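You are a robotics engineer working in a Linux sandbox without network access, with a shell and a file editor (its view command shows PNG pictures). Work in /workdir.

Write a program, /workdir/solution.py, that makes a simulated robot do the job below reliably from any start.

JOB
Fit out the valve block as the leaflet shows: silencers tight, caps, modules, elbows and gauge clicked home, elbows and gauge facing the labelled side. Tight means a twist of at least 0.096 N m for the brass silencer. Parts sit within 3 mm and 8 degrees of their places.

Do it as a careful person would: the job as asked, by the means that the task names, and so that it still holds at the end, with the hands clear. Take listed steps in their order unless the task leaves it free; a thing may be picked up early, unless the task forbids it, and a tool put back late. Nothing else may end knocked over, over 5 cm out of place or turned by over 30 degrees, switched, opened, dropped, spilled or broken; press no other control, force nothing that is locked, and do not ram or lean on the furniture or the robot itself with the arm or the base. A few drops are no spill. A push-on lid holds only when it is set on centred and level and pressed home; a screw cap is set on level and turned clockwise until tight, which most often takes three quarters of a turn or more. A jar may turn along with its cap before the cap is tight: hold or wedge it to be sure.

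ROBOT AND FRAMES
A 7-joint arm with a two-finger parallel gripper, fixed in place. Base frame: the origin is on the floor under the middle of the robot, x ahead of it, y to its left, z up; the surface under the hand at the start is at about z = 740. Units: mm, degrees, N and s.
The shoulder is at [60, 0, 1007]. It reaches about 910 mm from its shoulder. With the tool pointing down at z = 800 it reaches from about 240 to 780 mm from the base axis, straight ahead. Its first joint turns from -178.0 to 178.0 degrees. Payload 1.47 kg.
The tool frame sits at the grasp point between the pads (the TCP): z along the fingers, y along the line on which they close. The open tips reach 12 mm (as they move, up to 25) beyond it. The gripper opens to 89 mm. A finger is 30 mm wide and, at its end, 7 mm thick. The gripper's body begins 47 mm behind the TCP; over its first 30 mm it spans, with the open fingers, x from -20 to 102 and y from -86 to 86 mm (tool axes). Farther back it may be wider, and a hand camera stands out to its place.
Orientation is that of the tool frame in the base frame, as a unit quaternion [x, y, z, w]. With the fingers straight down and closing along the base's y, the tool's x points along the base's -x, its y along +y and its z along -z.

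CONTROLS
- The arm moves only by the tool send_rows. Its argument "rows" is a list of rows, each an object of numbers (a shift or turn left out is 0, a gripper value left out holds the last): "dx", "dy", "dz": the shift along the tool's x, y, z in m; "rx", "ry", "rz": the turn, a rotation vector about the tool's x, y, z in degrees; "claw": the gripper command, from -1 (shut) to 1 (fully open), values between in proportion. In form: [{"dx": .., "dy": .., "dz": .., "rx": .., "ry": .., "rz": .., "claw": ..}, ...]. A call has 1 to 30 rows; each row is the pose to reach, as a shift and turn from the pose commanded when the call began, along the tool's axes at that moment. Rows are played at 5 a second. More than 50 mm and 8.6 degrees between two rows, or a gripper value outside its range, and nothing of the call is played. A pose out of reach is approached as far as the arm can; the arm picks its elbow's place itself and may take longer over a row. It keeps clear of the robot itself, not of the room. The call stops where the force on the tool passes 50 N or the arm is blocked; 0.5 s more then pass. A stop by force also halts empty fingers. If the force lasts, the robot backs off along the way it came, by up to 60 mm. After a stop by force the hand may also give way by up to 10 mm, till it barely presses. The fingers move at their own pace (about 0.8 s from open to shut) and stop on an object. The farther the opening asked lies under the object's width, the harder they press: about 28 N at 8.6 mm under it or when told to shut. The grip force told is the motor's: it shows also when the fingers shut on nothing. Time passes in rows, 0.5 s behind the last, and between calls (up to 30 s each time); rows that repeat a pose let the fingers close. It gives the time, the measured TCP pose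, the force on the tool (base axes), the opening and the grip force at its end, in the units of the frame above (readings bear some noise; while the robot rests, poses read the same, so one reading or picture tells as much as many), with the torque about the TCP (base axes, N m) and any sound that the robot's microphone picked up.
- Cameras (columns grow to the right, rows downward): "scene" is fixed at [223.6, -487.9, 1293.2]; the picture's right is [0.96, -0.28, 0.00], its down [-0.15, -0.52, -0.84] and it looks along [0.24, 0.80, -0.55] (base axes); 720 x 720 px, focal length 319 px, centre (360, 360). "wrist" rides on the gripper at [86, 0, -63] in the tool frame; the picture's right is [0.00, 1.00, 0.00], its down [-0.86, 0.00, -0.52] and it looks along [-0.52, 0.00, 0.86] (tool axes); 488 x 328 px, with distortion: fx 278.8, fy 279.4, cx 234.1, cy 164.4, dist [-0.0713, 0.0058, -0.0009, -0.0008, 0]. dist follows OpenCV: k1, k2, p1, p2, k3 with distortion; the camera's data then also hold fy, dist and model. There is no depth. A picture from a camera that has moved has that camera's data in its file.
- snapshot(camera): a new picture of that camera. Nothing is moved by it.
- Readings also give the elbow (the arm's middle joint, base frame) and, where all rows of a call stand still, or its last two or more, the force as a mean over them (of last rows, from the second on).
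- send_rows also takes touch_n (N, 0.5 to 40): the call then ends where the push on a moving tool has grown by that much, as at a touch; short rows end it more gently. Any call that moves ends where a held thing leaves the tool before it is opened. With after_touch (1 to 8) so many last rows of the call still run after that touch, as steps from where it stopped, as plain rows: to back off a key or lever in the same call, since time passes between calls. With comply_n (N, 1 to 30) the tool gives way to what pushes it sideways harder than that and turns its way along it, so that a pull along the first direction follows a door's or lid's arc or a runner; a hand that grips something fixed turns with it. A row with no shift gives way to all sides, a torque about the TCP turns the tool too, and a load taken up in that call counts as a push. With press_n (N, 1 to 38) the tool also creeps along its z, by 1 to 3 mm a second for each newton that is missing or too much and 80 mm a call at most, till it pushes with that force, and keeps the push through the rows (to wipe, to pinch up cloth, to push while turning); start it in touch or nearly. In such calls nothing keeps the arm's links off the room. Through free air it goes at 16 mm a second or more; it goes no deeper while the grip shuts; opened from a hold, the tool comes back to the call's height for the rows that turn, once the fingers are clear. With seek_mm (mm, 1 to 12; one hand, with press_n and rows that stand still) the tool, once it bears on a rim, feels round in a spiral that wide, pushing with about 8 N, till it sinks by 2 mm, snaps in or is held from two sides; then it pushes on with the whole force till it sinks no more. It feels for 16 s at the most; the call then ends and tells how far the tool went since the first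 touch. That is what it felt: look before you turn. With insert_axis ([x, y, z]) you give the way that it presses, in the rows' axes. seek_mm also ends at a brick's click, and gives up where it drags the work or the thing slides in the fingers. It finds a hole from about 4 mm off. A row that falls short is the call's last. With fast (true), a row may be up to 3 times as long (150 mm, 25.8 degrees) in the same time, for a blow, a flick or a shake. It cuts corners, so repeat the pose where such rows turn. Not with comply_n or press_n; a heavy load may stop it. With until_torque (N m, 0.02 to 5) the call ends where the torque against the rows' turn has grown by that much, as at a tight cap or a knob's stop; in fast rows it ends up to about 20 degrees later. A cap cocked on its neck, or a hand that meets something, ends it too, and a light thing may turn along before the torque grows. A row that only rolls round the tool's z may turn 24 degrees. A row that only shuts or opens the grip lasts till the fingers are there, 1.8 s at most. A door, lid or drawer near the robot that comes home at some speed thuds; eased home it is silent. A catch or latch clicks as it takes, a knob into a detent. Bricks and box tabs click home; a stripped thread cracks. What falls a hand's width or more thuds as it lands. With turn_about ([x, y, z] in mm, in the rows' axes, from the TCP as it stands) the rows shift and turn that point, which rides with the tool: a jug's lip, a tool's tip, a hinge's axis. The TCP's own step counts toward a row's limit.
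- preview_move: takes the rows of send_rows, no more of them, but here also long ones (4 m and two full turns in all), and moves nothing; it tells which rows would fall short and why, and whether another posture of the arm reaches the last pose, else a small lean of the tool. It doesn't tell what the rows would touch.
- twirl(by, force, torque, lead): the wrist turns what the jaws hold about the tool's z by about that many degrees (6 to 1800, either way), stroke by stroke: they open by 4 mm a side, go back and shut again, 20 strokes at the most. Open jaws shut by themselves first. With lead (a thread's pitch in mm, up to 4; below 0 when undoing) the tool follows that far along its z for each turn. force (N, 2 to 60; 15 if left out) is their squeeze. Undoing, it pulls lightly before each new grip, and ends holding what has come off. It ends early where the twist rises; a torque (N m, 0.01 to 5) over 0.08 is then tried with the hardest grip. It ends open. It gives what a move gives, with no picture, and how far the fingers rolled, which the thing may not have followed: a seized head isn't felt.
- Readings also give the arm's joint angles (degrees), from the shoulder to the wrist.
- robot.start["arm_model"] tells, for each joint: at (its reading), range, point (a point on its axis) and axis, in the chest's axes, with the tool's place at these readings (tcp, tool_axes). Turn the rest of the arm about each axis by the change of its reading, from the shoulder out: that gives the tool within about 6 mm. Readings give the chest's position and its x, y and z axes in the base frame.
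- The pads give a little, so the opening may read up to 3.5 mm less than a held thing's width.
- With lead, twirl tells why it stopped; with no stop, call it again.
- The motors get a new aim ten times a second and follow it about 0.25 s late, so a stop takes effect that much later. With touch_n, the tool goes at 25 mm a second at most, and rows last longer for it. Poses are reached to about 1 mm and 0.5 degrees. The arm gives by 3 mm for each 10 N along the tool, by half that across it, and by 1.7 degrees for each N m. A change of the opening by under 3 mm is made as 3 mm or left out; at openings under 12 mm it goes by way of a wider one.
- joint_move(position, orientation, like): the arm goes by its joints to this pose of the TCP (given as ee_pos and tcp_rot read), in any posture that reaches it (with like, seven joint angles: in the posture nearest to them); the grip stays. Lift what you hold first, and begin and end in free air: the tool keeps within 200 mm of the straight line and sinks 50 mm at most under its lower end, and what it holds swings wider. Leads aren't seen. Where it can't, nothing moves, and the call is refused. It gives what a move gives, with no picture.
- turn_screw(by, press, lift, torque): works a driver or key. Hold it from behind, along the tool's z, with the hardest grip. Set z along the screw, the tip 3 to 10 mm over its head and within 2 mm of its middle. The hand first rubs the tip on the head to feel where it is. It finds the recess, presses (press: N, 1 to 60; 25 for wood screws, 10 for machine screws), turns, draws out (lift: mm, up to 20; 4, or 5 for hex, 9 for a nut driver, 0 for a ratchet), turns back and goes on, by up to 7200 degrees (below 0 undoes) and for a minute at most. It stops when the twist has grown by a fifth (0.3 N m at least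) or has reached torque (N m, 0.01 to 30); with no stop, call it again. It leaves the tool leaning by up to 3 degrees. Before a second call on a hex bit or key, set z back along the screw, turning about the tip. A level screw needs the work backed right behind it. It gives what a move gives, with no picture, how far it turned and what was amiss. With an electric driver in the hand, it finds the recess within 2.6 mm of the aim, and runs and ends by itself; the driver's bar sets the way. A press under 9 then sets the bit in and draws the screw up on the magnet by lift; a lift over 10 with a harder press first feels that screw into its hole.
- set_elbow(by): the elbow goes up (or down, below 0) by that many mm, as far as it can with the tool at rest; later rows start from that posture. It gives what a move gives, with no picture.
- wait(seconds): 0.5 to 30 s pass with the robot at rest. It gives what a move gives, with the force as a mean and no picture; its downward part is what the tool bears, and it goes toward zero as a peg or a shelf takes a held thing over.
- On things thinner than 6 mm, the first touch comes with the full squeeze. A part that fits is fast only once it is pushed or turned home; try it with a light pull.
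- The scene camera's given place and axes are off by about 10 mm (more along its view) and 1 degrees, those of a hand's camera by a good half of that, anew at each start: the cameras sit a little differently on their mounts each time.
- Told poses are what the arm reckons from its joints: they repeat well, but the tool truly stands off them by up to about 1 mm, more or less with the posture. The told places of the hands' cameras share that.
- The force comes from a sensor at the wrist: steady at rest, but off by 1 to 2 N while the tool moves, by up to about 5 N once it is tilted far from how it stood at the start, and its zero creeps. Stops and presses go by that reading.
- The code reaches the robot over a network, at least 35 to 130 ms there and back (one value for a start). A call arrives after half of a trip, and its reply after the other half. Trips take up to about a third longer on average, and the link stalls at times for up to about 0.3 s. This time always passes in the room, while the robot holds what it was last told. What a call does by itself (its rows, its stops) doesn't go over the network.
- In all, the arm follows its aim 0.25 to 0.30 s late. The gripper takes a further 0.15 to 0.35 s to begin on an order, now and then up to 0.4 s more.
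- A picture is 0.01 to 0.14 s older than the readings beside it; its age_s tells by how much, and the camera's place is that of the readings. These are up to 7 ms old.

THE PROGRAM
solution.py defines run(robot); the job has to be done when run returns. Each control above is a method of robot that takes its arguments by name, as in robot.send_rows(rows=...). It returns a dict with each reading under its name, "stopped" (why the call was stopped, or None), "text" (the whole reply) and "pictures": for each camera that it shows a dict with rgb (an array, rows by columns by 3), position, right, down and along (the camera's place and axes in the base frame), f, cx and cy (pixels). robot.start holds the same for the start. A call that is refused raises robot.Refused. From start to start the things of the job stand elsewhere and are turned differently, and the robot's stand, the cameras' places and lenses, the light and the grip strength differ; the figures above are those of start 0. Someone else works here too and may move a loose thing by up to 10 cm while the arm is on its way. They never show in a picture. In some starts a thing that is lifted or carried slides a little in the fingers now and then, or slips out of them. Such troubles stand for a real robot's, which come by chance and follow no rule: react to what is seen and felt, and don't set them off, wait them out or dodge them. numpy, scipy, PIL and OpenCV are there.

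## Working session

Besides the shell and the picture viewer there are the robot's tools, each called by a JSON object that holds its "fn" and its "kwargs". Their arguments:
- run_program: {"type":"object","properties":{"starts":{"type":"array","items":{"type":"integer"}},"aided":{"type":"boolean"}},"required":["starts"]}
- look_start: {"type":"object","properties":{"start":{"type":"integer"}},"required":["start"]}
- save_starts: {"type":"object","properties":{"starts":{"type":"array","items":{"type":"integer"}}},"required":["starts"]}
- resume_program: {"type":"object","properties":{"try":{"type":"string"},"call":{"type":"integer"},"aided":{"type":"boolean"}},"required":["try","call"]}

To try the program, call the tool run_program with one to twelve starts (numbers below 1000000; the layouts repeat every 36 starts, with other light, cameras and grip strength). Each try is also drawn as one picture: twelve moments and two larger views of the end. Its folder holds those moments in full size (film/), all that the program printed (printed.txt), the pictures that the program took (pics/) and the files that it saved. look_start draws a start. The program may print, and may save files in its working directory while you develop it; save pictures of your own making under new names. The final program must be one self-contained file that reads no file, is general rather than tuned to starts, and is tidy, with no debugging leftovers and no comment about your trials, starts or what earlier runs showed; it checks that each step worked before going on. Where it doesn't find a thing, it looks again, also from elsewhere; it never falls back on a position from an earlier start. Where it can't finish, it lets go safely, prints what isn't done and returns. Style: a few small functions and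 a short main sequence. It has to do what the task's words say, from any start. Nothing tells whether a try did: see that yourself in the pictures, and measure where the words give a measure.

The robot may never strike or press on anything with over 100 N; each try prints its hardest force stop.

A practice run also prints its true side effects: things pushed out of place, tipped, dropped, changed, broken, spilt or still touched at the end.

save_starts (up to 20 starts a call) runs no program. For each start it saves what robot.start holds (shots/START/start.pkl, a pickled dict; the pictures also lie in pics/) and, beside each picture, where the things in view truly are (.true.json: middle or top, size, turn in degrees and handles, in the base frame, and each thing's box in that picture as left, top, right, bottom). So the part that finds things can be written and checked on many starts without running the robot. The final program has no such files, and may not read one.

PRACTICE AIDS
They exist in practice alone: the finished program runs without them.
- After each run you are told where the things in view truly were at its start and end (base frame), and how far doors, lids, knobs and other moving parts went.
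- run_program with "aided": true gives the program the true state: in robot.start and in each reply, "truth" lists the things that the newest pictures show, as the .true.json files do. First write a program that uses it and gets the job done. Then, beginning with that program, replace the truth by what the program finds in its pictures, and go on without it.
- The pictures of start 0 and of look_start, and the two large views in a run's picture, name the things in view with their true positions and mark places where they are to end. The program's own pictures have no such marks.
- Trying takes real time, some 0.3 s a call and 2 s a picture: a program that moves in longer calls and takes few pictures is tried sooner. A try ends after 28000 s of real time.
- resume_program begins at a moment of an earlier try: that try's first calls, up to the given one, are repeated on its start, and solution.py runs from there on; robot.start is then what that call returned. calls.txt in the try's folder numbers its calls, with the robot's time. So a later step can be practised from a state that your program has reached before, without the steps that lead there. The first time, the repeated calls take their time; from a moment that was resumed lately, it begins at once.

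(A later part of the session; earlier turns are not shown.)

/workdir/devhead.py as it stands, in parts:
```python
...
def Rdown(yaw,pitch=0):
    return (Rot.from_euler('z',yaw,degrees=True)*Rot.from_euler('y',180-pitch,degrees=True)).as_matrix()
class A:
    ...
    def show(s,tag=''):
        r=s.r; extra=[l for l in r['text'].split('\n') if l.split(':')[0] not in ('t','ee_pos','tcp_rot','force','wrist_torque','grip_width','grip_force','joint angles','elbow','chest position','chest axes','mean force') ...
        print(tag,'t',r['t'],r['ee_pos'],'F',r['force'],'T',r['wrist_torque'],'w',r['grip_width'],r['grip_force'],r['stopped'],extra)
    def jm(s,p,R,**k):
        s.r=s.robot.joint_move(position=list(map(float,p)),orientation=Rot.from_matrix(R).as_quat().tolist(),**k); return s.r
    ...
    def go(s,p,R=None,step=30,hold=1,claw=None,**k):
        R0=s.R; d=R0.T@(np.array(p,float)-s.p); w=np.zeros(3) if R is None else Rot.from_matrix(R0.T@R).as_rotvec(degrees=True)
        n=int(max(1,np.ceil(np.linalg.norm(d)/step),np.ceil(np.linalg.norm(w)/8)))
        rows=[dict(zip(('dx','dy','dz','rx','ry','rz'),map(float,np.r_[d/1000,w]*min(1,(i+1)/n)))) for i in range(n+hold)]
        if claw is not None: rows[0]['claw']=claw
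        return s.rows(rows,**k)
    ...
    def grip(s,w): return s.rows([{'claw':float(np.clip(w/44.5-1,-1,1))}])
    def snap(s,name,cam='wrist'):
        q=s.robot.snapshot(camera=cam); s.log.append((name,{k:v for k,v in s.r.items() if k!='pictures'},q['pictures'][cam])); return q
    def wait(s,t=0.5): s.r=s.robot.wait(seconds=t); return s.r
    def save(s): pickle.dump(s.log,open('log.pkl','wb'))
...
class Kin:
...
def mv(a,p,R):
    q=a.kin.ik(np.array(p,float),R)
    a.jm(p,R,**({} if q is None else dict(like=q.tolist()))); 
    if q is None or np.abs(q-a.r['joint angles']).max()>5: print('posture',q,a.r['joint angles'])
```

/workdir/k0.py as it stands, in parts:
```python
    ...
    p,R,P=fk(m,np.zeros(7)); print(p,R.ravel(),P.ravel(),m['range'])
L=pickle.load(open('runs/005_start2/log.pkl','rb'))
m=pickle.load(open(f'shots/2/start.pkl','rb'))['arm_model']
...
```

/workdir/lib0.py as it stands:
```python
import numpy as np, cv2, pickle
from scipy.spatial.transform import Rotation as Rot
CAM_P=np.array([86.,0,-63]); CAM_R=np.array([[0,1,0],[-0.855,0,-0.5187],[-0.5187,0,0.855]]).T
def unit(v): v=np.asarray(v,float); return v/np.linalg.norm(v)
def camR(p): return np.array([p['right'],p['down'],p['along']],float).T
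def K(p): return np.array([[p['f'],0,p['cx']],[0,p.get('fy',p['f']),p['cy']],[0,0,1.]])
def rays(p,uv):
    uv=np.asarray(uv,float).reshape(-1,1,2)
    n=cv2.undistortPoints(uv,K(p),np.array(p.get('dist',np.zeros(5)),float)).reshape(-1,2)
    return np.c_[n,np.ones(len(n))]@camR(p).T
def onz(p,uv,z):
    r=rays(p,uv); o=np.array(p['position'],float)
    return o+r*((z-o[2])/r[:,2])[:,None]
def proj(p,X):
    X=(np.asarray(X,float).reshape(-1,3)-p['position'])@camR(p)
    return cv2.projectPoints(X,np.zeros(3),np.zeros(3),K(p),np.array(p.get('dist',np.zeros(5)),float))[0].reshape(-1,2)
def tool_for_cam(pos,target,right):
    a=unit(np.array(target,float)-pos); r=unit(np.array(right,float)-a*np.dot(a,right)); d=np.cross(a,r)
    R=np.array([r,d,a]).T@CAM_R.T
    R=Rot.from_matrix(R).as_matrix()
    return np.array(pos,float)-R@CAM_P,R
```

View /workdir/tmp/a.png

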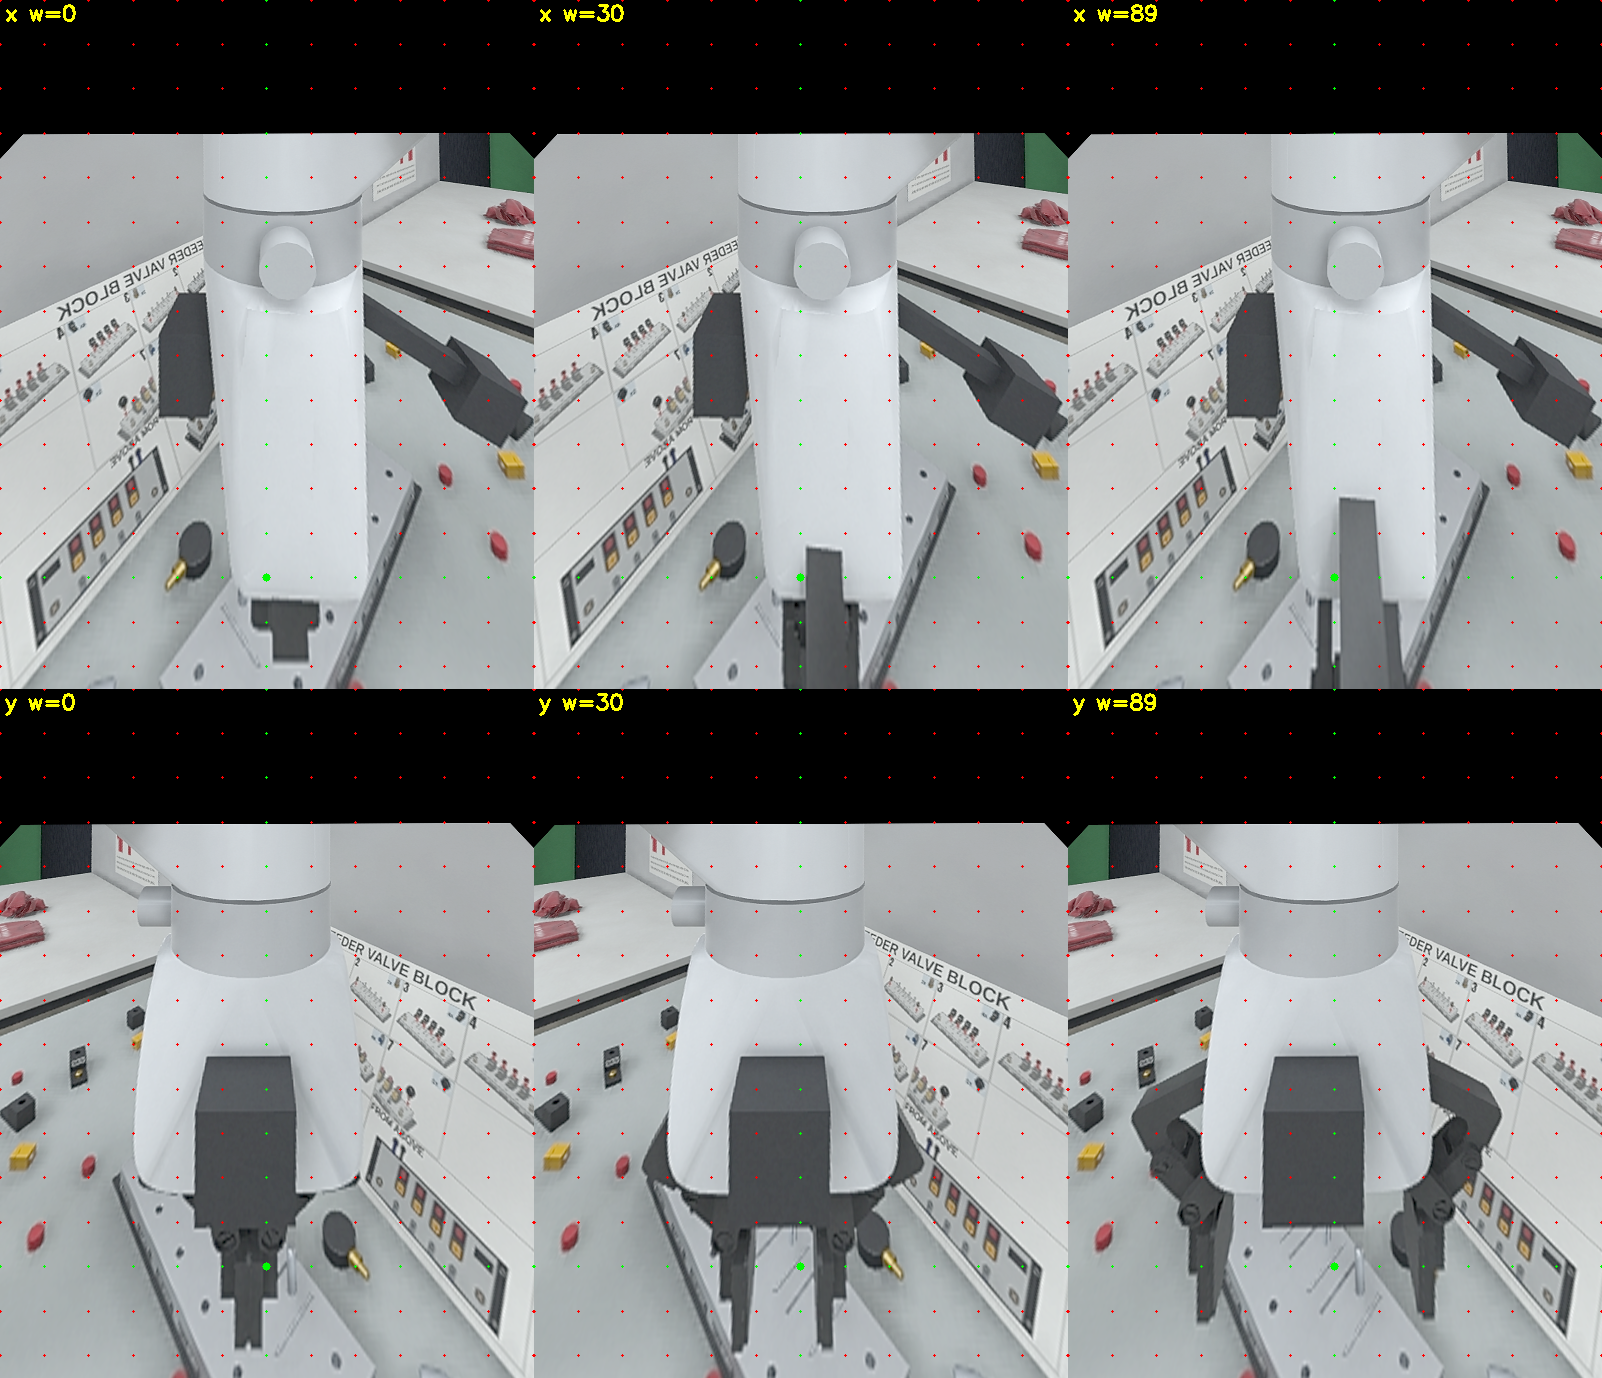

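```bash
cd /workdir; cat devhead.py - > solution.py <<'EOF'
def run(robot):
    a=A(robot); a.kin=Kin(robot.start)
    try:
        c=robot.start['pictures']['scene']
        P=np.array(c['position'])+300*np.array(c['along'])+70*np.array(c['down'])
        if c['position'][2]<1285:
          mv(a,(420,-200,1130),Rdown(-60))
          for x,y in ((c['right'],np.cross(c['down'],c['right'])),(-np.array(c['along']),np.cross(c['down'],-np.array(c['along'])))):
            R=Rot.from_matrix(np.array([x,y,c['down']]).T).as_matrix()
            try:
              a.jm(P,R)
              for w in (20,50,89):
                a.grip(w); a.snap('side','scene')
            except robot.Refused: print('no')
          return
        a.grip(25)
        mv(a,(400,-100,1000),Rdown(-80))
        mv(a,(330,-560,900),Rdown(-80))
        for tilt in (0,10,20,30,40,50,58,-15,-25):
            R=Rdown(-80,tilt)
            a.go((330,-580,782),R)
            a.go((330,-580,752),step=1.2,hold=0,touch_n=3); a.wait(); print(tilt,a.r['ee_pos'],a.r['mean force'],a.r['wrist_torque'],np.degrees(np.arccos(-a.R[2,2])))
            a.go((330,-580,782))
    finally: a.save()
EOF
```

```text
(no output)
```

{"fn": "run_program", "kwargs": {"starts": [6,14]}}

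```text
start 6: the program ran to its end; ended at 24 s after 15 calls; force stops 0; side effects: none; picture: runs/010_start6/film.png
truly, at the start (base frame, mm): valve coil middle [392.0, 211.0, 757.0], turned -9.0 degrees; valve coil middle [541.0, 110.0, 757.0], turned 117.0 degrees; valve coil middle [294.0, 187.0, 757.0], turned -163.0 degrees; valve coil middle [543.0, 276.0, 757.0], turned 97.0 degrees; brass silencer middle [243.0, -203.0, 749.0], turned -65.0 degrees; brass silencer middle [297.0, -271.0, 749.0], turned -80.0 degrees; coil cap middle [367.0, -236.0, 747.0], turned -9.0 degrees; coil cap middle [360.0, 17.0, 747.0], turned -44.0 degrees; coil cap middle [303.0, 275.0, 747.0], turned -33.0 degrees; coil cap middle [292.0, -22.0, 747.0], turned -74.0 degrees; indicator module middle [292.0, 95.0, 750.0], turned -43.0 degrees; indicator module middle [217.0, 56.0, 750.0], turned 15.0 degrees; indicator module middle [509.0, 204.0, 750.0], turned 11.0 degrees; indicator module middle [560.0, -53.0, 750.0], turned -76.0 degrees; air elbow middle [524.0, -628.0, 747.0], turned -42.0 degrees; air elbow middle [551.0, -170.0, 747.0], turned 39.0 degrees
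truly, at the end (base frame, mm): valve coil middle [392.0, 211.0, 757.0], turned -9.0 degrees; valve coil middle [541.0, 110.0, 757.0], turned 117.0 degrees; valve coil middle [294.0, 187.0, 757.0], turned -163.0 degrees; valve coil middle [543.0, 276.0, 757.0], turned 97.0 degrees; brass silencer middle [243.0, -203.0, 749.0], turned -65.0 degrees; brass silencer middle [297.0, -271.0, 749.0], turned -80.0 degrees; coil cap middle [367.0, -236.0, 747.0], turned -9.0 degrees; coil cap middle [360.0, 17.0, 747.0], turned -44.0 degrees; coil cap middle [303.0, 275.0, 747.0], turned -33.0 degrees; coil cap middle [292.0, -22.0, 747.0], turned -74.0 degrees; indicator module middle [292.0, 95.0, 750.0], turned -43.0 degrees; indicator module middle [217.0, 56.0, 750.0], turned 15.0 degrees; indicator module middle [509.0, 204.0, 750.0], turned 11.0 degrees; air elbow middle [524.0, -628.0, 747.0], turned -42.0 degrees; air elbow middle [273.0, -324.0, 747.0], turned -119.0 degrees; air elbow middle [540.0, -402.0, 747.0], turned -145.0 degrees

start 14: the program ran to its end; ended at 67 s after 39 calls; force stops 0; side effects: none; picture: runs/010_start14/film.png
truly, at the start (base frame, mm): valve coil middle [603.0, 114.0, 757.0], turned -46.0 degrees; valve coil middle [372.0, 42.0, 757.0], turned 162.0 degrees; valve coil middle [374.0, -205.0, 757.0], turned 32.0 degrees; valve coil middle [369.0, -80.0, 757.0], turned 116.0 degrees; brass silencer middle [547.0, -411.0, 749.0], turned 82.0 degrees; brass silencer middle [602.0, -192.0, 749.0], turned 11.0 degrees; coil cap middle [542.0, 153.0, 747.0], turned -43.0 degrees; coil cap middle [394.0, 118.0, 747.0], turned -52.0 degrees; coil cap middle [365.0, -266.0, 747.0], turned 48.0 degrees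; coil cap middle [278.0, -76.0, 747.0], turned -53.0 degrees; indicator module middle [442.0, 182.0, 750.0], turned -47.0 degrees; indicator module middle [544.0, 50.0, 750.0], turned 10.0 degrees; indicator module middle [490.0, 105.0, 750.0], turned -177.0 degrees; indicator module middle [334.0, 109.0, 750.0], turned 79.0 degrees; air elbow middle [308.0, -269.0, 747.0], turned -99.0 degrees; air elbow middle [348.0, -351.0, 747.0], turned 167.0 degrees
truly, at the end (base frame, mm): valve coil middle [603.0, 114.0, 757.0], turned -46.0 degrees; coil cap middle [542.0, 153.0, 747.0], turned -43.0 degrees; indicator module middle [544.0, 50.0, 750.0], turned 10.0 degrees; indicator module middle [490.0, 105.0, 750.0], turned -177.0 degrees; air elbow middle [348.0, -351.0, 747.0], turned 167.0 degrees; air elbow middle [617.0, -558.0, 747.0], turned 100.0 degrees; fitting board middle [480.0, -520.0, 747.0], turned -90.0 degrees
0 [329.8, -580.9, 765.3] [0.13, -0.11, 0.44] [0.05, 0.02, 0.01] 0.11459375542867764
10 [330.1, -580.4, 767.7] [-0.12, 0.01, 0.39] [-0.01, -0.01, 0.01] 9.93224290257641
20 [330.2, -579.9, 769.1] [0.4, 0.21, 0.6] [-0.05, 0.08, -0.01] 20.193706641446948
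30 [329.9, -580.1, 769.4] [0.16, 0.07, 0.49] [-0.06, 0.06, 0.0] 30.241351822880798
40 [330.3, -580.2, 769.2] [0.23, 0.1, 0.53] [-0.11, 0.05, 0.0] 39.84165327735445
50 [330.0, -579.9, 771.8] [0.22, 0.09, 0.31] [-0.1, 0.06, 0.0] 50.156627975664364
58 [330.2, -579.8, 785.4] [0.16, -0.03, 2.05] [0.06, 0.06, 0.01] 57.34278108829407
-15 [329.9, -580.1, 768.2] [0.08, 0.07, 0.37] [0.03, 0.03, 0.01] 13.689948615542445
-25 [329.6, -579.6, 769.2] [0.2, 0.06, 0.43] [0.04, 0.03, 0.02] 19.542019897886963
```

```bash
cd /workdir; python3 - <<'EOF'
from lib0 import *
L=pickle.load(open('runs/010_start6/log.pkl','rb'))
ims=[]
for k in (0,3,4,5):
    n,r,p=L[k]; R=Rot.from_quat(r['tcp_rot']).as_matrix(); P=np.array(r['ee_pos'])
    s=0.5
    a,z=np.meshgrid(np.arange(-110,130,s),np.arange(-220,50,s))
    ax=R[:,0] if k<3 else R[:,1]
    X=P+a.reshape(-1,1)*ax+z.reshape(-1,1)*R[:,2]
    uv=proj(p,X).astype(np.float32).reshape(*a.shape,2)
    im=cv2.remap(p['rgb'],uv[...,0],uv[...,1],cv2.INTER_CUBIC)[...,::-1]
    im=(255*(im/255.)**0.6).astype(np.uint8).copy()
    for t in range(-100,121,20):
        for zz in range(-220,41,20): cv2.circle(im,(int((t+110)/s),int((zz+220)/s)),1 if (t or zz) else 4,(0,0,255) if t and zz else (0,255,0),-1)
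    cv2.putText(im,('x' if k<3 else 'y')+' w=%.0f'%r['grip_width'],(5,20),0,0.7,(0,255,255),2)
    ims.append(im)
cv2.imwrite('tmp/a.png',np.vstack([np.hstack(ims[:2]),np.hstack(ims[2:])]))
EOF
```

```text
(no output)
```

View /workdir/tmp/a.png

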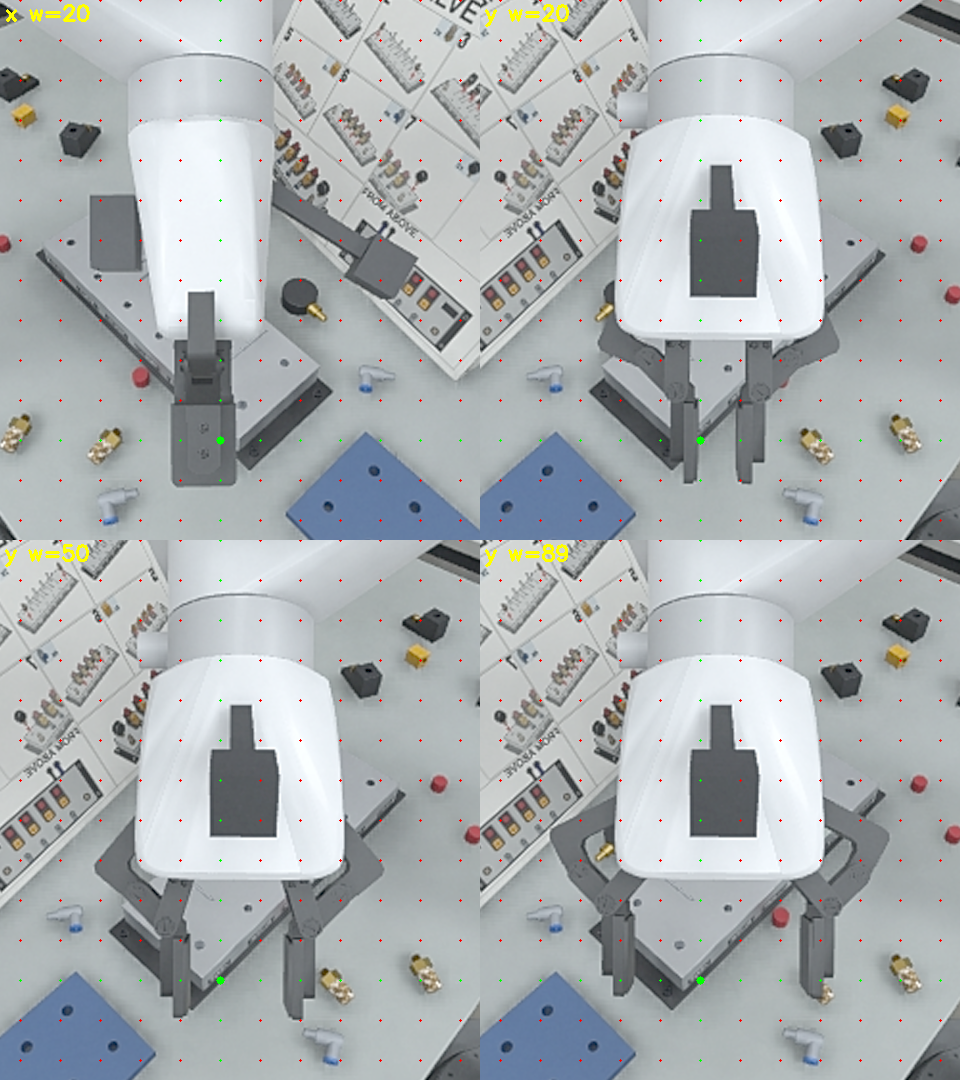

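```bash
mkdir -p /workdir/src; cd /workdir; cat > src/a_geom.py <<'EOF'
"""Fits out the valve block: silencers, coils, caps, modules, elbows and gauge, in the leaflet's order.

Poses are 4 x 4 matrices in the base frame; lengths are in mm and angles in degrees.
"""
import itertools
from dataclasses import dataclass, field

import cv2
import numpy as np
from scipy.spatial import ConvexHull
from scipy.spatial.transform import Rotation

X, Y, Z = np.eye(3)


# ---------------------------------------------------------------- geometry

def unit(v):
    return v / np.maximum(np.linalg.norm(v, axis=-1, keepdims=True), 1e-9)


def pose(place=(0, 0, 0), axes=np.eye(3)):
    T = np.eye(4)
    T[:3, :3], T[:3, 3] = axes, place
    return T


def turn(axis, angle):
    return pose(axes=cv2.Rodrigues(np.radians(angle) * np.asarray(axis, float))[0])


def inv(T):
    return pose(-T[:3, :3].T @ T[:3, 3], T[:3, :3].T)


def apply(T, points):
    return points @ T[:3, :3].T + T[:3, 3]


def rotvec(T):
    return Rotation.from_matrix(T[:3, :3]).as_rotvec(degrees=True)


def nudged(T, step):
    """T shifted by step[:3] and turned about its own origin by step[3:], both in the outer frame."""
    return pose(T[:3, 3] + step[:3], turn(step[3:6], 1)[:3, :3] @ T[:3, :3])


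def box(x0, x1, y0, y1, z0, z1):
    return np.array(list(itertools.product((x0, x1), (y0, y1), (z0, z1))), float)


def lathe(profile, at=(0, 0, 0), axis="z", sides=20):
    """A round solid from its (radius, height) profile."""
    a = np.linspace(0, 2 * np.pi, sides, endpoint=False)
    points = np.vstack([np.c_[r * np.cos(a), r * np.sin(a), np.full(sides, h)] for r, h in profile])
    return (points[:, [0, 2, 1]] if axis == "y" else points) + at


def rod(radius, start, end, **where):
    return lathe([(radius, start), (radius, end)], **where)


class Shape:
    """A union of convex, coloured solids, with sample points on its edges and faces."""

    def __init__(self, *solids, spacing=1.5):
        self.solids = [points for _, points in solids]
        self.corners = np.vstack(self.solids)
        self.centre = (self.corners.min(0) + self.corners.max(0)) / 2
        self.radius = np.linalg.norm(self.corners - self.centre, axis=1).max()
        planes, edges, faces, self.colours = [], [], [], []
        for colour, points in solids:
            hull = ConvexHull(points)
            planes.append(np.unique(hull.equations.round(5), axis=0))
            edges += self._edge_samples(hull, spacing)
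            samples = self._face_samples(hull, 2 * spacing)
            faces += samples
            self.colours += [colour] * len(samples)
        self.first_planes = np.cumsum([0] + [len(p) for p in planes[:-1]])
        self.planes, self.edges, self.faces = np.vstack(planes), np.array(edges), np.array(faces)
        self.colours = np.array(self.colours)

    @staticmethod
    def _edge_samples(hull, spacing):
        """Rows of: point, the edge's stretch that it stands for, the normals of the two faces."""
        rows = []
        for i, j in np.ndindex(len(hull.simplices), 3):
            k = hull.neighbors[i, j]
            n, m = hull.equations[i, :3], hull.equations[k, :3]
            if k > i and n @ m < 0.9999:
                a, b = hull.points[np.delete(hull.simplices[i], j)]
                count = max(1, round(np.linalg.norm(b - a) / spacing))
                rows += [(a + (b - a) * (s + 0.5) / count, (b - a) / count, n, m) for s in range(count)]
        return rows

    @staticmethod
    def _face_samples(hull, spacing):
        """Rows of: point, normal; spread evenly over the surface."""
        rng = np.random.default_rng(0)
        corners = hull.points[hull.simplices]
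        area = np.linalg.norm(np.cross(corners[:, 1] - corners[:, 0], corners[:, 2] - corners[:, 0]), axis=1) / 2
        count = int(np.ceil(area.sum() / spacing ** 2))
        chosen = np.searchsorted(np.cumsum(area), (np.arange(count) + 0.5) * area.sum() / count)
        return [(rng.dirichlet((2, 2, 2)) @ corners[i], hull.equations[i, :3]) for i in chosen]

    def distance(self, points):
        """A lower bound of each point's distance from the shape; below 0 inside."""
        heights = points @ self.planes[:, :3].T + self.planes[:, 3]
        return np.maximum.reduceat(heights, self.first_planes, axis=-1).min(-1)

    def hides(self, points, eye):
        """Whether the shape lies between each point and the eye."""
        near = points @ self.planes[:, :3].T + self.planes[:, 3] + 0.08
        far = self.planes[:, :3] @ eye + self.planes[:, 3] + 0.08
        share = near / (near - far + 1e-12)
        enter = np.where(near > 0, np.where(far > 0, 2, share), 0)
        leave = np.where((near <= 0) & (far > 0), share, 1)
        return (np.maximum.reduceat(enter, self.first_planes, axis=1)
                < np.minimum.reduceat(leave, self.first_planes, axis=1)).any(1)

    def seen_edges(self, eye):
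        """The outline and the sharp edges that show from the eye, as points and stretches."""
        points, stretch, n, m = self.edges.transpose(1, 0, 2)
        sight = eye - points
        a, b = (sight * n).sum(1) > 0, (sight * m).sum(1) > 0
        index = np.flatnonzero((a != b) | (a & ((n * m).sum(1) < 0.6)))
        index = index[~self.hides(points[index], eye)]
        return points[index], stretch[index]

    def seen_faces(self, eye):
        """Surface points that show from the eye, their colours and how squarely they face it."""
        points, normals = self.faces.transpose(1, 0, 2)
        facing = (unit(eye - points) * normals).sum(1)
        index = np.flatnonzero(facing > 0.15)
        index = index[~self.hides(points[index], eye)]
        return points[index], self.colours[index], facing[index]
EOF
cat > meas.py <<'EOF'
exec(open('src/a_geom.py').read())
import pickle, lib0
from scipy.optimize import least_squares
np.set_printoptions(precision=2,suppress=True,linewidth=160)
CAL=np.array([0.82,-2.35,3.07,0.65,-0.03,0.37])
class Pic:
    def __init__(s,p,cal=CAL):
        R=lib0.camR(p); s.T=pose(p['position'],R)@pose(cal[:3])@turn(cal[3:],1); s.p=p; s.eye=s.T[:3,3]
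        s.img=cv2.GaussianBlur(np.sqrt(p['rgb'].astype(np.float32)+8),(0,0),0.7)
    def project(s,P):
        c=(P-s.eye)@s.T[:3,:3]; return cv2.projectPoints(c,np.zeros(3),np.zeros(3),lib0.K(s.p),np.array(s.p['dist'],float))[0].reshape(-1,2)
def edges(pic,shape,T,reach):
    P,D=shape.seen_edges(apply(inv(T),pic.eye)); uv=pic.project(apply(T,P)); d=pic.project(apply(T,P+D))-uv
    n=unit(d)@[[0,1],[-1,0]]; s=np.arange(-reach,reach+.01,0.25)
    q=(uv[:,None]+n[:,None]*s[:,None]).astype(np.float32)
    prof=cv2.remap(pic.img,q[...,0],q[...,1],cv2.INTER_LINEAR); g=np.linalg.norm(prof[:,4:]-prof[:,:-4],axis=2); s=s[2:-2]
    k=(g*np.exp(-0.5*(s/reach*1.5)**2)).argmax(1); gm=g[np.arange(len(k)),k]
    ok=(gm>0.25)&(k>0)&(k<len(s)-1)&(uv>5).all(1)&(uv<[483,323]).all(1)
    return P[ok],(uv+n*s[k][:,None])[ok],n[ok],np.sqrt(np.linalg.norm(d,axis=1)*np.minimum(gm,1))[ok]
def fit(pics,shape,T,free=(0,1,5)):
    for reach in (8,6,4,3,2.5,2.5):
        E=[edges(p,shape,T,reach) for p in pics]
        def mk(x): s=np.zeros(6); s[list(free)]=x; return nudged(T,s)
        r=least_squares(lambda x:np.concatenate([((p.project(apply(mk(x),P))-q)*n).sum(1)*w for p,(P,q,n,w) in zip(pics,E)]),np.zeros(len(free)),loss='cauchy',f_scale=reach/4)
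        T=mk(r.x)
    print(T[:3,3],np.degrees(np.arctan2(T[1,0],T[0,0])),np.median(abs(r.fun))); return T
def overlay(pic,shape,T,half=55,zoom=4,centre=None):
    c=pic.project(apply(T,(shape.centre if centre is None else np.array(centre,float))[None]))[0].round()
    M=np.array([[zoom,0,zoom*(half-c[0])],[0,zoom,zoom*(half-c[1])]],float)
    im=cv2.warpAffine(pic.p['rgb'],M,(2*half*zoom,)*2,flags=cv2.INTER_CUBIC)[...,::-1]; im=(255*(im/255)**0.65).astype(np.uint8).copy()
    P,D=shape.seen_edges(apply(inv(T),pic.eye))
    for u in pic.project(apply(T,P))@M[:,:2].T+M[:,2]: cv2.circle(im,tuple((u*8).astype(int)),8,(0,255,0),-1,cv2.LINE_AA,3)
    return im[::-1,::-1]
def sheet(ims,cols,name='tmp/a.png'):
    while len(ims)%cols: ims.append(ims[0]*0)
    cv2.imwrite(name,np.vstack([np.hstack(ims[i:i+cols]) for i in range(0,len(ims),cols)]))
L=[Pic(l[2]) for l in pickle.load(open('runs/005_start2/log.pkl','rb'))]
G=[Pic(l[2]) for l in pickle.load(open('runs/008_start2/log.pkl','rb'))[:2]]
EOF
cat > m1.py <<'EOF'
exec(open('meas.py').read())
sil=Shape(('gold',lathe([(3.2,0),(4.5,1.3),(4.5,8)])),('gold',rod(10.4,8,17,sides=6)),('gold',lathe([(8,17),(7,36.5),(5.5,38)])))
elb=Shape(('grey',lathe([(3,0),(4,1),(4,11)])),('grey',lathe([(7,11),(7,33),(4,36)])),('grey',rod(6.5,-18,0,at=(0,0,28),axis='y')),('blue',rod(6.8,-21,-18,at=(0,0,28),axis='y')))
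mod=Shape(('gold',box(-10,10,-10,10,0,25)),('',rod(5,-.1,0)),('',rod(2.5,25,26)))
cap=Shape(('red',rod(9,0,14)))
coil=Shape(('black',box(-14,14,-15,15,0,34)),('black',box(-14,14,-45,-15,0,8)),('gold',lathe([(4.5,8),(4.5,15),(3.5,16)],at=(0,-30,0))),('',rod(5.5,34,34.1)),('',box(-11,11,-15.1,-15,22,31)))
gau=Shape(('black',rod(20,-10,10,at=(0,0,41),axis='y',sides=32)),('gold',rod(7,11,22)),('gold',lathe([(3,0),(4,1),(4,11)])))
def at(shape,c,R): return pose(c)@R@pose(-shape.centre)
ims=[]
def go(pics,sh,T,half=55,zoom=4):
    T=fit(pics,sh,T); ims.extend(overlay(p,sh,T,half,zoom) for p in pics); print('   centre',apply(T,sh.centre)); return T
go(L[11:14],sil,at(sil,(291,-387,749),turn(Z,126)@turn(X,93)))
go(L[14:17],elb,at(elb,(331,-218,747),turn(Z,21)@turn(Y,90)))
go(L[17:19],mod,at(mod,(338,-110,750),turn(Z,124)@turn(Y,90)))
go(L[19:20],cap,at(cap,(359,119,747),np.eye(4)))
go(L[20:23],coil,at(coil,(380,365,757),turn(Z,-146)),73,3)
ims[-3:]=[cv2.resize(i,(440,440)) for i in ims[-3:]]
best=None
go(G,gau,at(gau,(645,-590,750),turn(Z,5)@turn(X,-90)),110,2)
go(L[24:26],mod,at(mod,(460,217,750),turn(Z,42)@turn(Y,90)))
sheet(ims,4)
EOF
python3 m1.py
```

```text
[ 275.9  -399.15  749.99] 126.21244180760687 0.8816181467520143
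   centre [ 291.2  -387.94  749.  ]
[ 311.67 -220.45  747.  ] 27.42919623120195 0.591502931441459
   centre [ 330.88 -218.37  747.  ]
[ 344.19 -121.07  750.  ] 123.76894534941442 0.4289909224584266
   centre [ 337.  -110.3  750. ]
[358.13 117.18 740.  ] -3.7856045138934413 0.5346517351619906
   centre [358.13 117.18 747.  ]
[388.09 352.76 739.95] -146.40193868926085 0.7844751435247168
   centre [379.79 365.25 757.  ]
[ 640.92 -617.17  750.  ] 6.137181254317074 0.8995827693332291
   centre [ 637.66 -586.85  750.  ]
[450.28 207.61 750.  ] 42.18732559625387 0.45075617195498424
   centre [459.87 216.31 750.  ]
```

View /workdir/tmp/a.png

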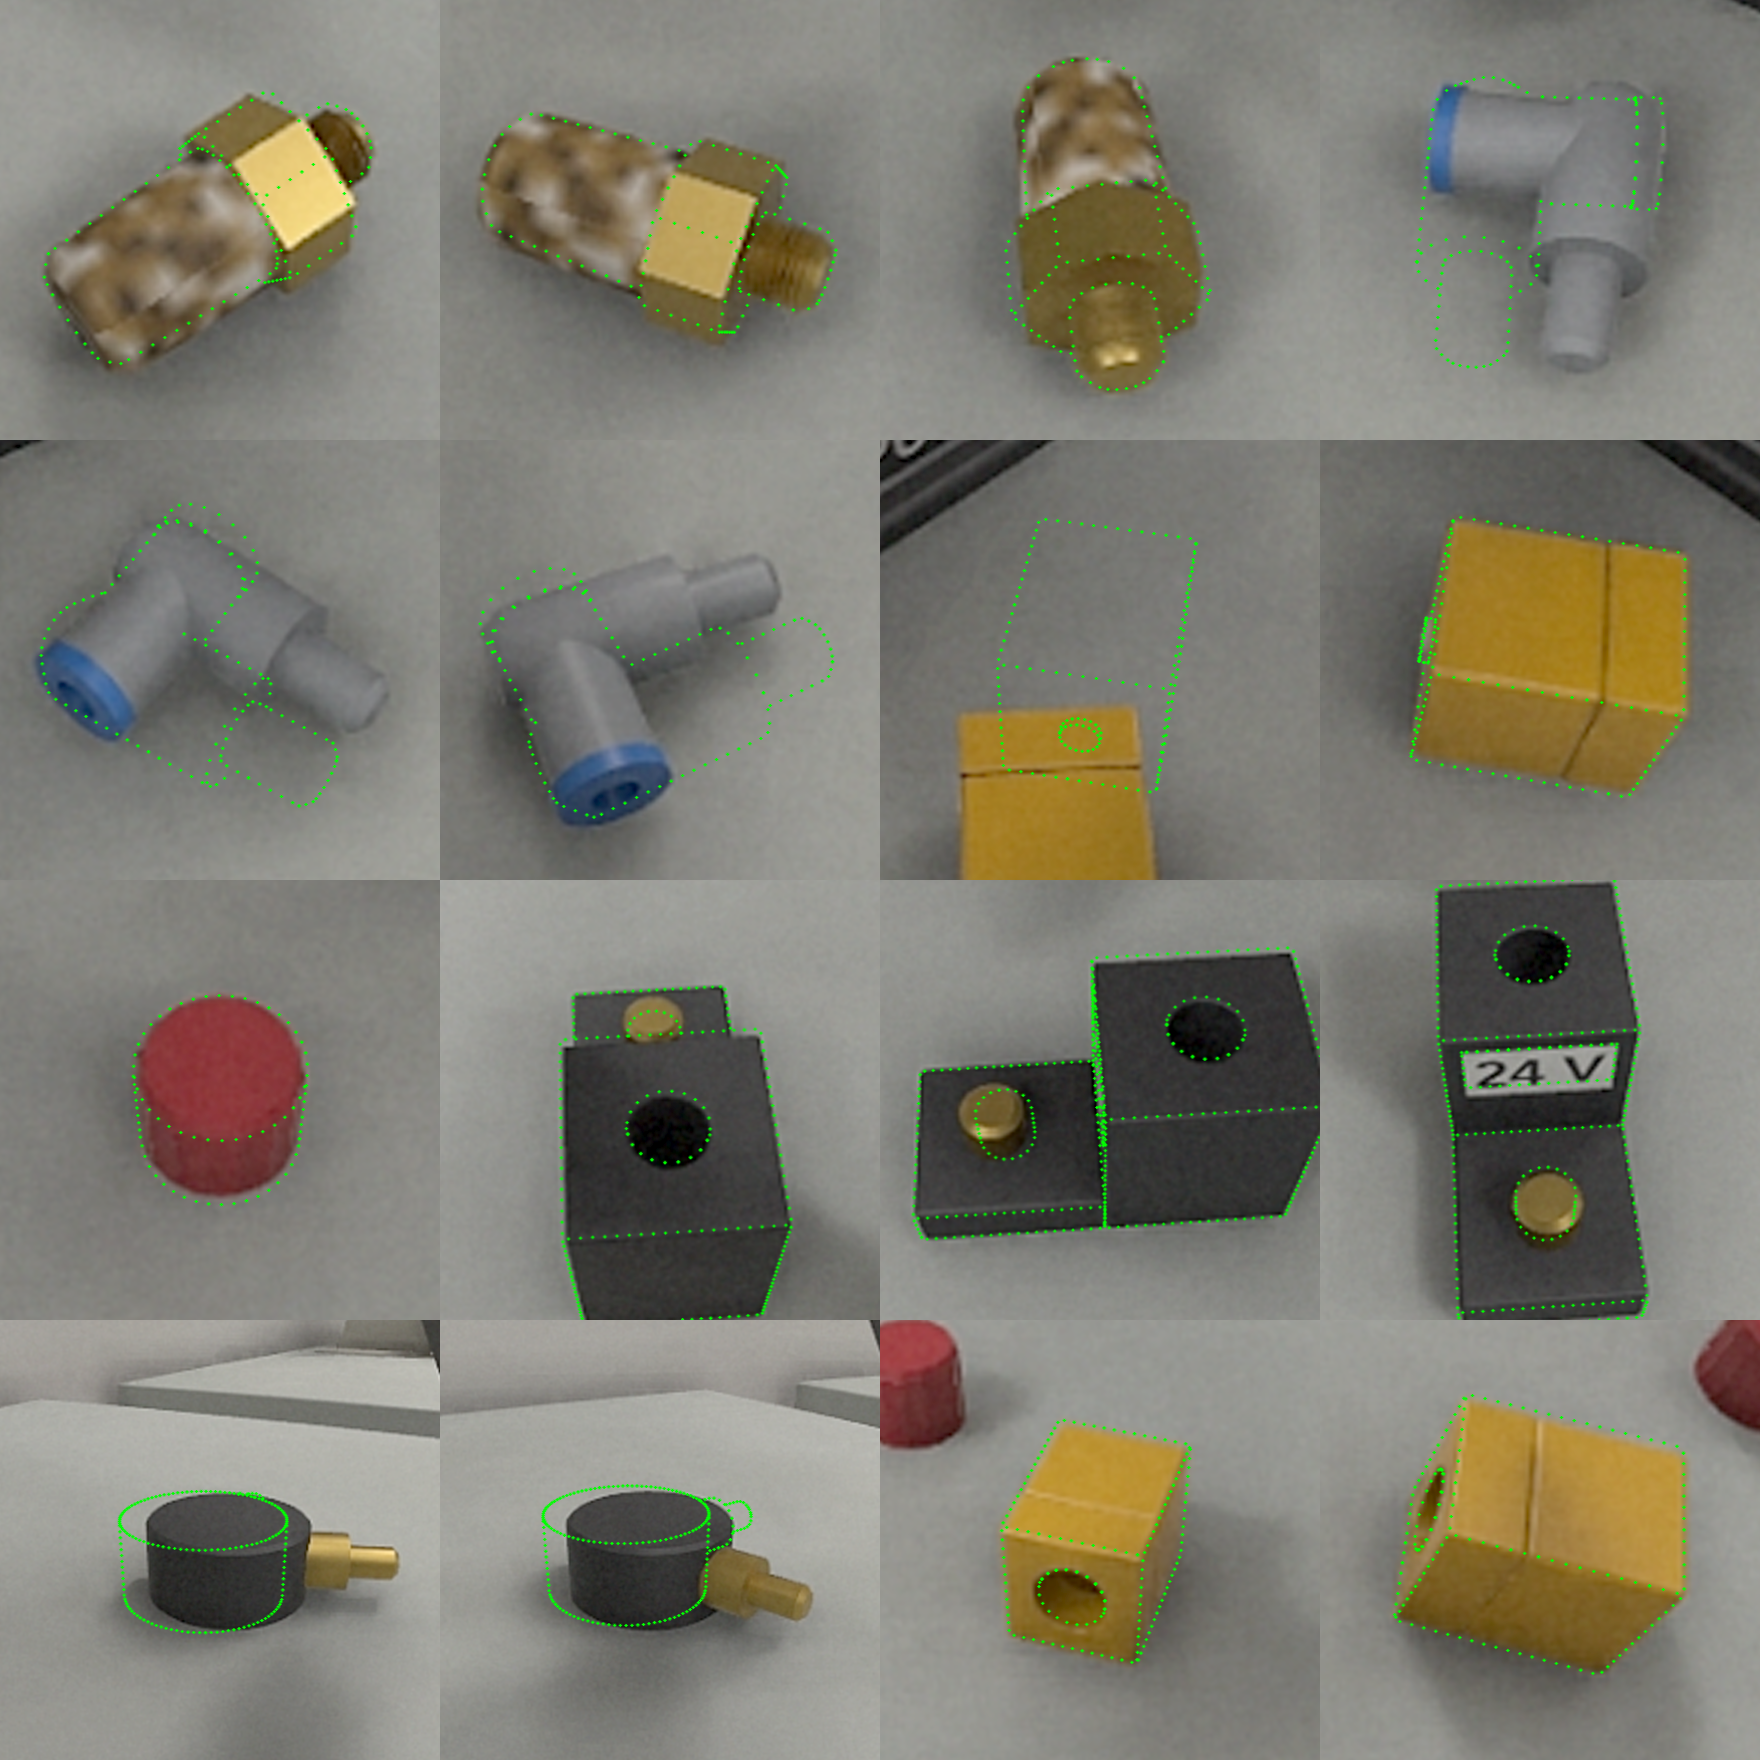

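```bash
cd /workdir; cat > m2.py <<'EOF'
exec(open('meas.py').read())
def at(shape,c,R): return pose(c)@R@pose(-shape.centre)
def strength(pics,sh,T):
    tot=0;W=0
    for pic in pics:
        P,D=sh.seen_edges(apply(inv(T),pic.eye)); uv=pic.project(apply(T,P)); d=pic.project(apply(T,P+D))-uv
        n=unit(d)@[[0,1],[-1,0]]; q=(uv[:,None]+n[:,None]*np.array([-.6,.6])[:,None]).astype(np.float32)
        pr=cv2.remap(pic.img,q[...,0],q[...,1],cv2.INTER_CUBIC); g=np.linalg.norm(pr[:,1]-pr[:,0],axis=1); w=np.linalg.norm(d,axis=1)*((uv>3).all(1)&(uv<[485,325]).all(1))
        tot+=(np.log1p(g/0.5)*w).sum(); W+=w.sum()
    return tot/W
ims=[]
def opt(name,pics,mk,d,c,R,half=55,zoom=4,free=(0,1,2,5)):
    d=dict(d); sh=mk(**d); T=fit(pics,sh,at(sh,c,R)); best=strength(pics,sh,T)
    for step in (0.8,0.4,0.4,0.2,0.2,0.1):
        for k in d:
            for sg in (1,-1):
                while True:
                    e=dict(d); e[k]+=sg*step; s2=mk(**e); v=strength(pics,s2,T)
                    if v<=best: break
                    best,d,sh=v,e,s2
        for k in free:
            for sg in (1,-1):
                while True:
                    x=np.zeros(6); x[k]=sg*step/2; T2=nudged(T,x); v=strength(pics,sh,T2)
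                    if v<=best: break
                    best,T=v,T2
    print(name,{k:round(v,1) for k,v in d.items()},apply(T,sh.centre),best)
    ims.extend(cv2.resize(overlay(p,sh,T,half,zoom),(400,400)) for p in pics)
opt('sil',L[11:14],lambda r,h0,h1,rb,rt,top,rh:Shape(('gold',lathe([(r-1,0),(r,1),(r,h0)])),('gold',rod(rh,h0,h1,sides=6)),('gold',lathe([(rb,h1),(rt,top-1.5),(rt-1.5,top)]))),dict(r=4.5,h0=8,h1=17,rb=8,rt=7,top=38,rh=10.4),(291,-387,749),turn(Z,126)@turn(X,93))
opt('elb',L[14:17],lambda r,h0,rb,h1,top,rt,ro,zo,l,lb,rc:Shape(('grey',lathe([(r-1,0),(r,1),(r,h0)])),('grey',lathe([(rb,h0),(rb,h1),(rt,top)])),('grey',rod(ro,-l,0,at=(0,0,zo),axis='y')),('blue',rod(rc,-lb,-l,at=(0,0,zo),axis='y'))),dict(r=4,h0=11,rb=7,h1=33,top=36,rt=4,ro=6.5,zo=28,l=18,lb=21,rc=6.8),(331,-218,747),turn(Z,111+90)@turn(Y,-90))
opt('mod',L[23:26],lambda a,h,r,g:Shape(('gold',box(-a,a,-a,a,0,g)),('gold',box(-a,a,-a,a,g,h)),('',rod(r,-.1,0)),('',rod(2.5,h,h+1))),dict(a=10,h=25,r=5,g=8),(460,217,750),turn(Z,42)@turn(Y,90),90,3)
opt('cap',L[19:20],lambda r,h:Shape(('red',rod(r,0,h))),dict(r=9,h=14),(359,119,747),np.eye(4),free=(0,1))
opt('coil',L[20:23],lambda a,b,c,h,l,hl,py,pr,ph,r,l0,l1,lw:Shape(('black',box(-a,a,-b,c,0,h)),('black',box(-a,a,-l,-b,0,hl)),('gold',lathe([(pr,hl),(pr,ph-1),(pr-1,ph)],at=(0,-py,0))),('',rod(r,h,h+.1)),('',box(-lw,lw,-b-.1,-b,l0,l1))),dict(a=14,b=15,c=15,h=34,l=45,hl=8,py=32,pr=4.5,ph=15,r=5.5,l0=21,l1=31,lw=11.5),(380,365,757),turn(Z,-146),73,3)
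opt('gau',G,lambda R,t,zc,rn,h0,r:Shape(('black',rod(R,-t,t,at=(0,0,zc),axis='y',sides=32)),('gold',rod(rn,h0,23)),('gold',lathe([(r-1,0),(r,1),(r,h0)]))),dict(R=20,t=10,zc=41,rn=7,h0=11,r=4),(628,-594,750),turn(Z,-50)@turn(X,-90),110,2)
sheet(ims,4)
EOF
time python3 m2.py
```

```text
[ 275.96 -399.23  749.99] 126.44785204590299 0.864914981509581
sil {'r': 4.4, 'h0': 8, 'h1': 16.7, 'rb': 8.3, 'rt': 7.4, 'top': 38, 'rh': 11.0} [ 291.25 -387.85  748.7 ] 1.089819721618467
[ 317.04 -230.6   747.  ] -158.73626566928638 0.6920952697102186
elb {'r': 4, 'h0': 11.4, 'rb': 7, 'h1': 33, 'top': 36.0, 'rt': 4.7, 'ro': 5.5, 'zo': 27.4, 'l': 18.1, 'lb': 20.6, 'rc': 6.7} [ 331.39 -217.7   746.35] 0.9905991746126532
[450.33 207.86 750.  ] 41.85863380794182 0.613343270713344
mod {'a': 9.8, 'h': 25.3, 'r': 5.4, 'g': 8.7} [459.9  216.54 749.75] 0.9567949270762085
[358.13 117.18 740.  ] -3.7856045138934413 0.5346517351619906
cap {'r': 8.3, 'h': 14.6} [358.28 117.18 747.3 ] 1.3314267317832238
[388.11 352.77 739.95] -146.44367791690416 0.777256561815671
coil {'a': 13.9, 'b': 15, 'c': 15, 'h': 32.8, 'l': 44.6, 'hl': 8.5, 'py': 31.9, 'pr': 4.8, 'ph': 17.0, 'r': 5.5, 'l0': 22.0, 'l1': 30.6, 'lw': 11.2} [379.89 365.03 756.55] 1.778588201305615
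[ 605.12 -611.44  750.  ] -40.44280961064432 0.6739813335176099
gau {'R': 20.1, 't': 9.2, 'zc': 40.6, 'rn': 5.4, 'h0': 12.0, 'r': 2.8} [ 624.81 -587.82  749.55] 1.4797568284621156
real	0m8.327s
user	0m8.472s
sys	0m0.080s
```

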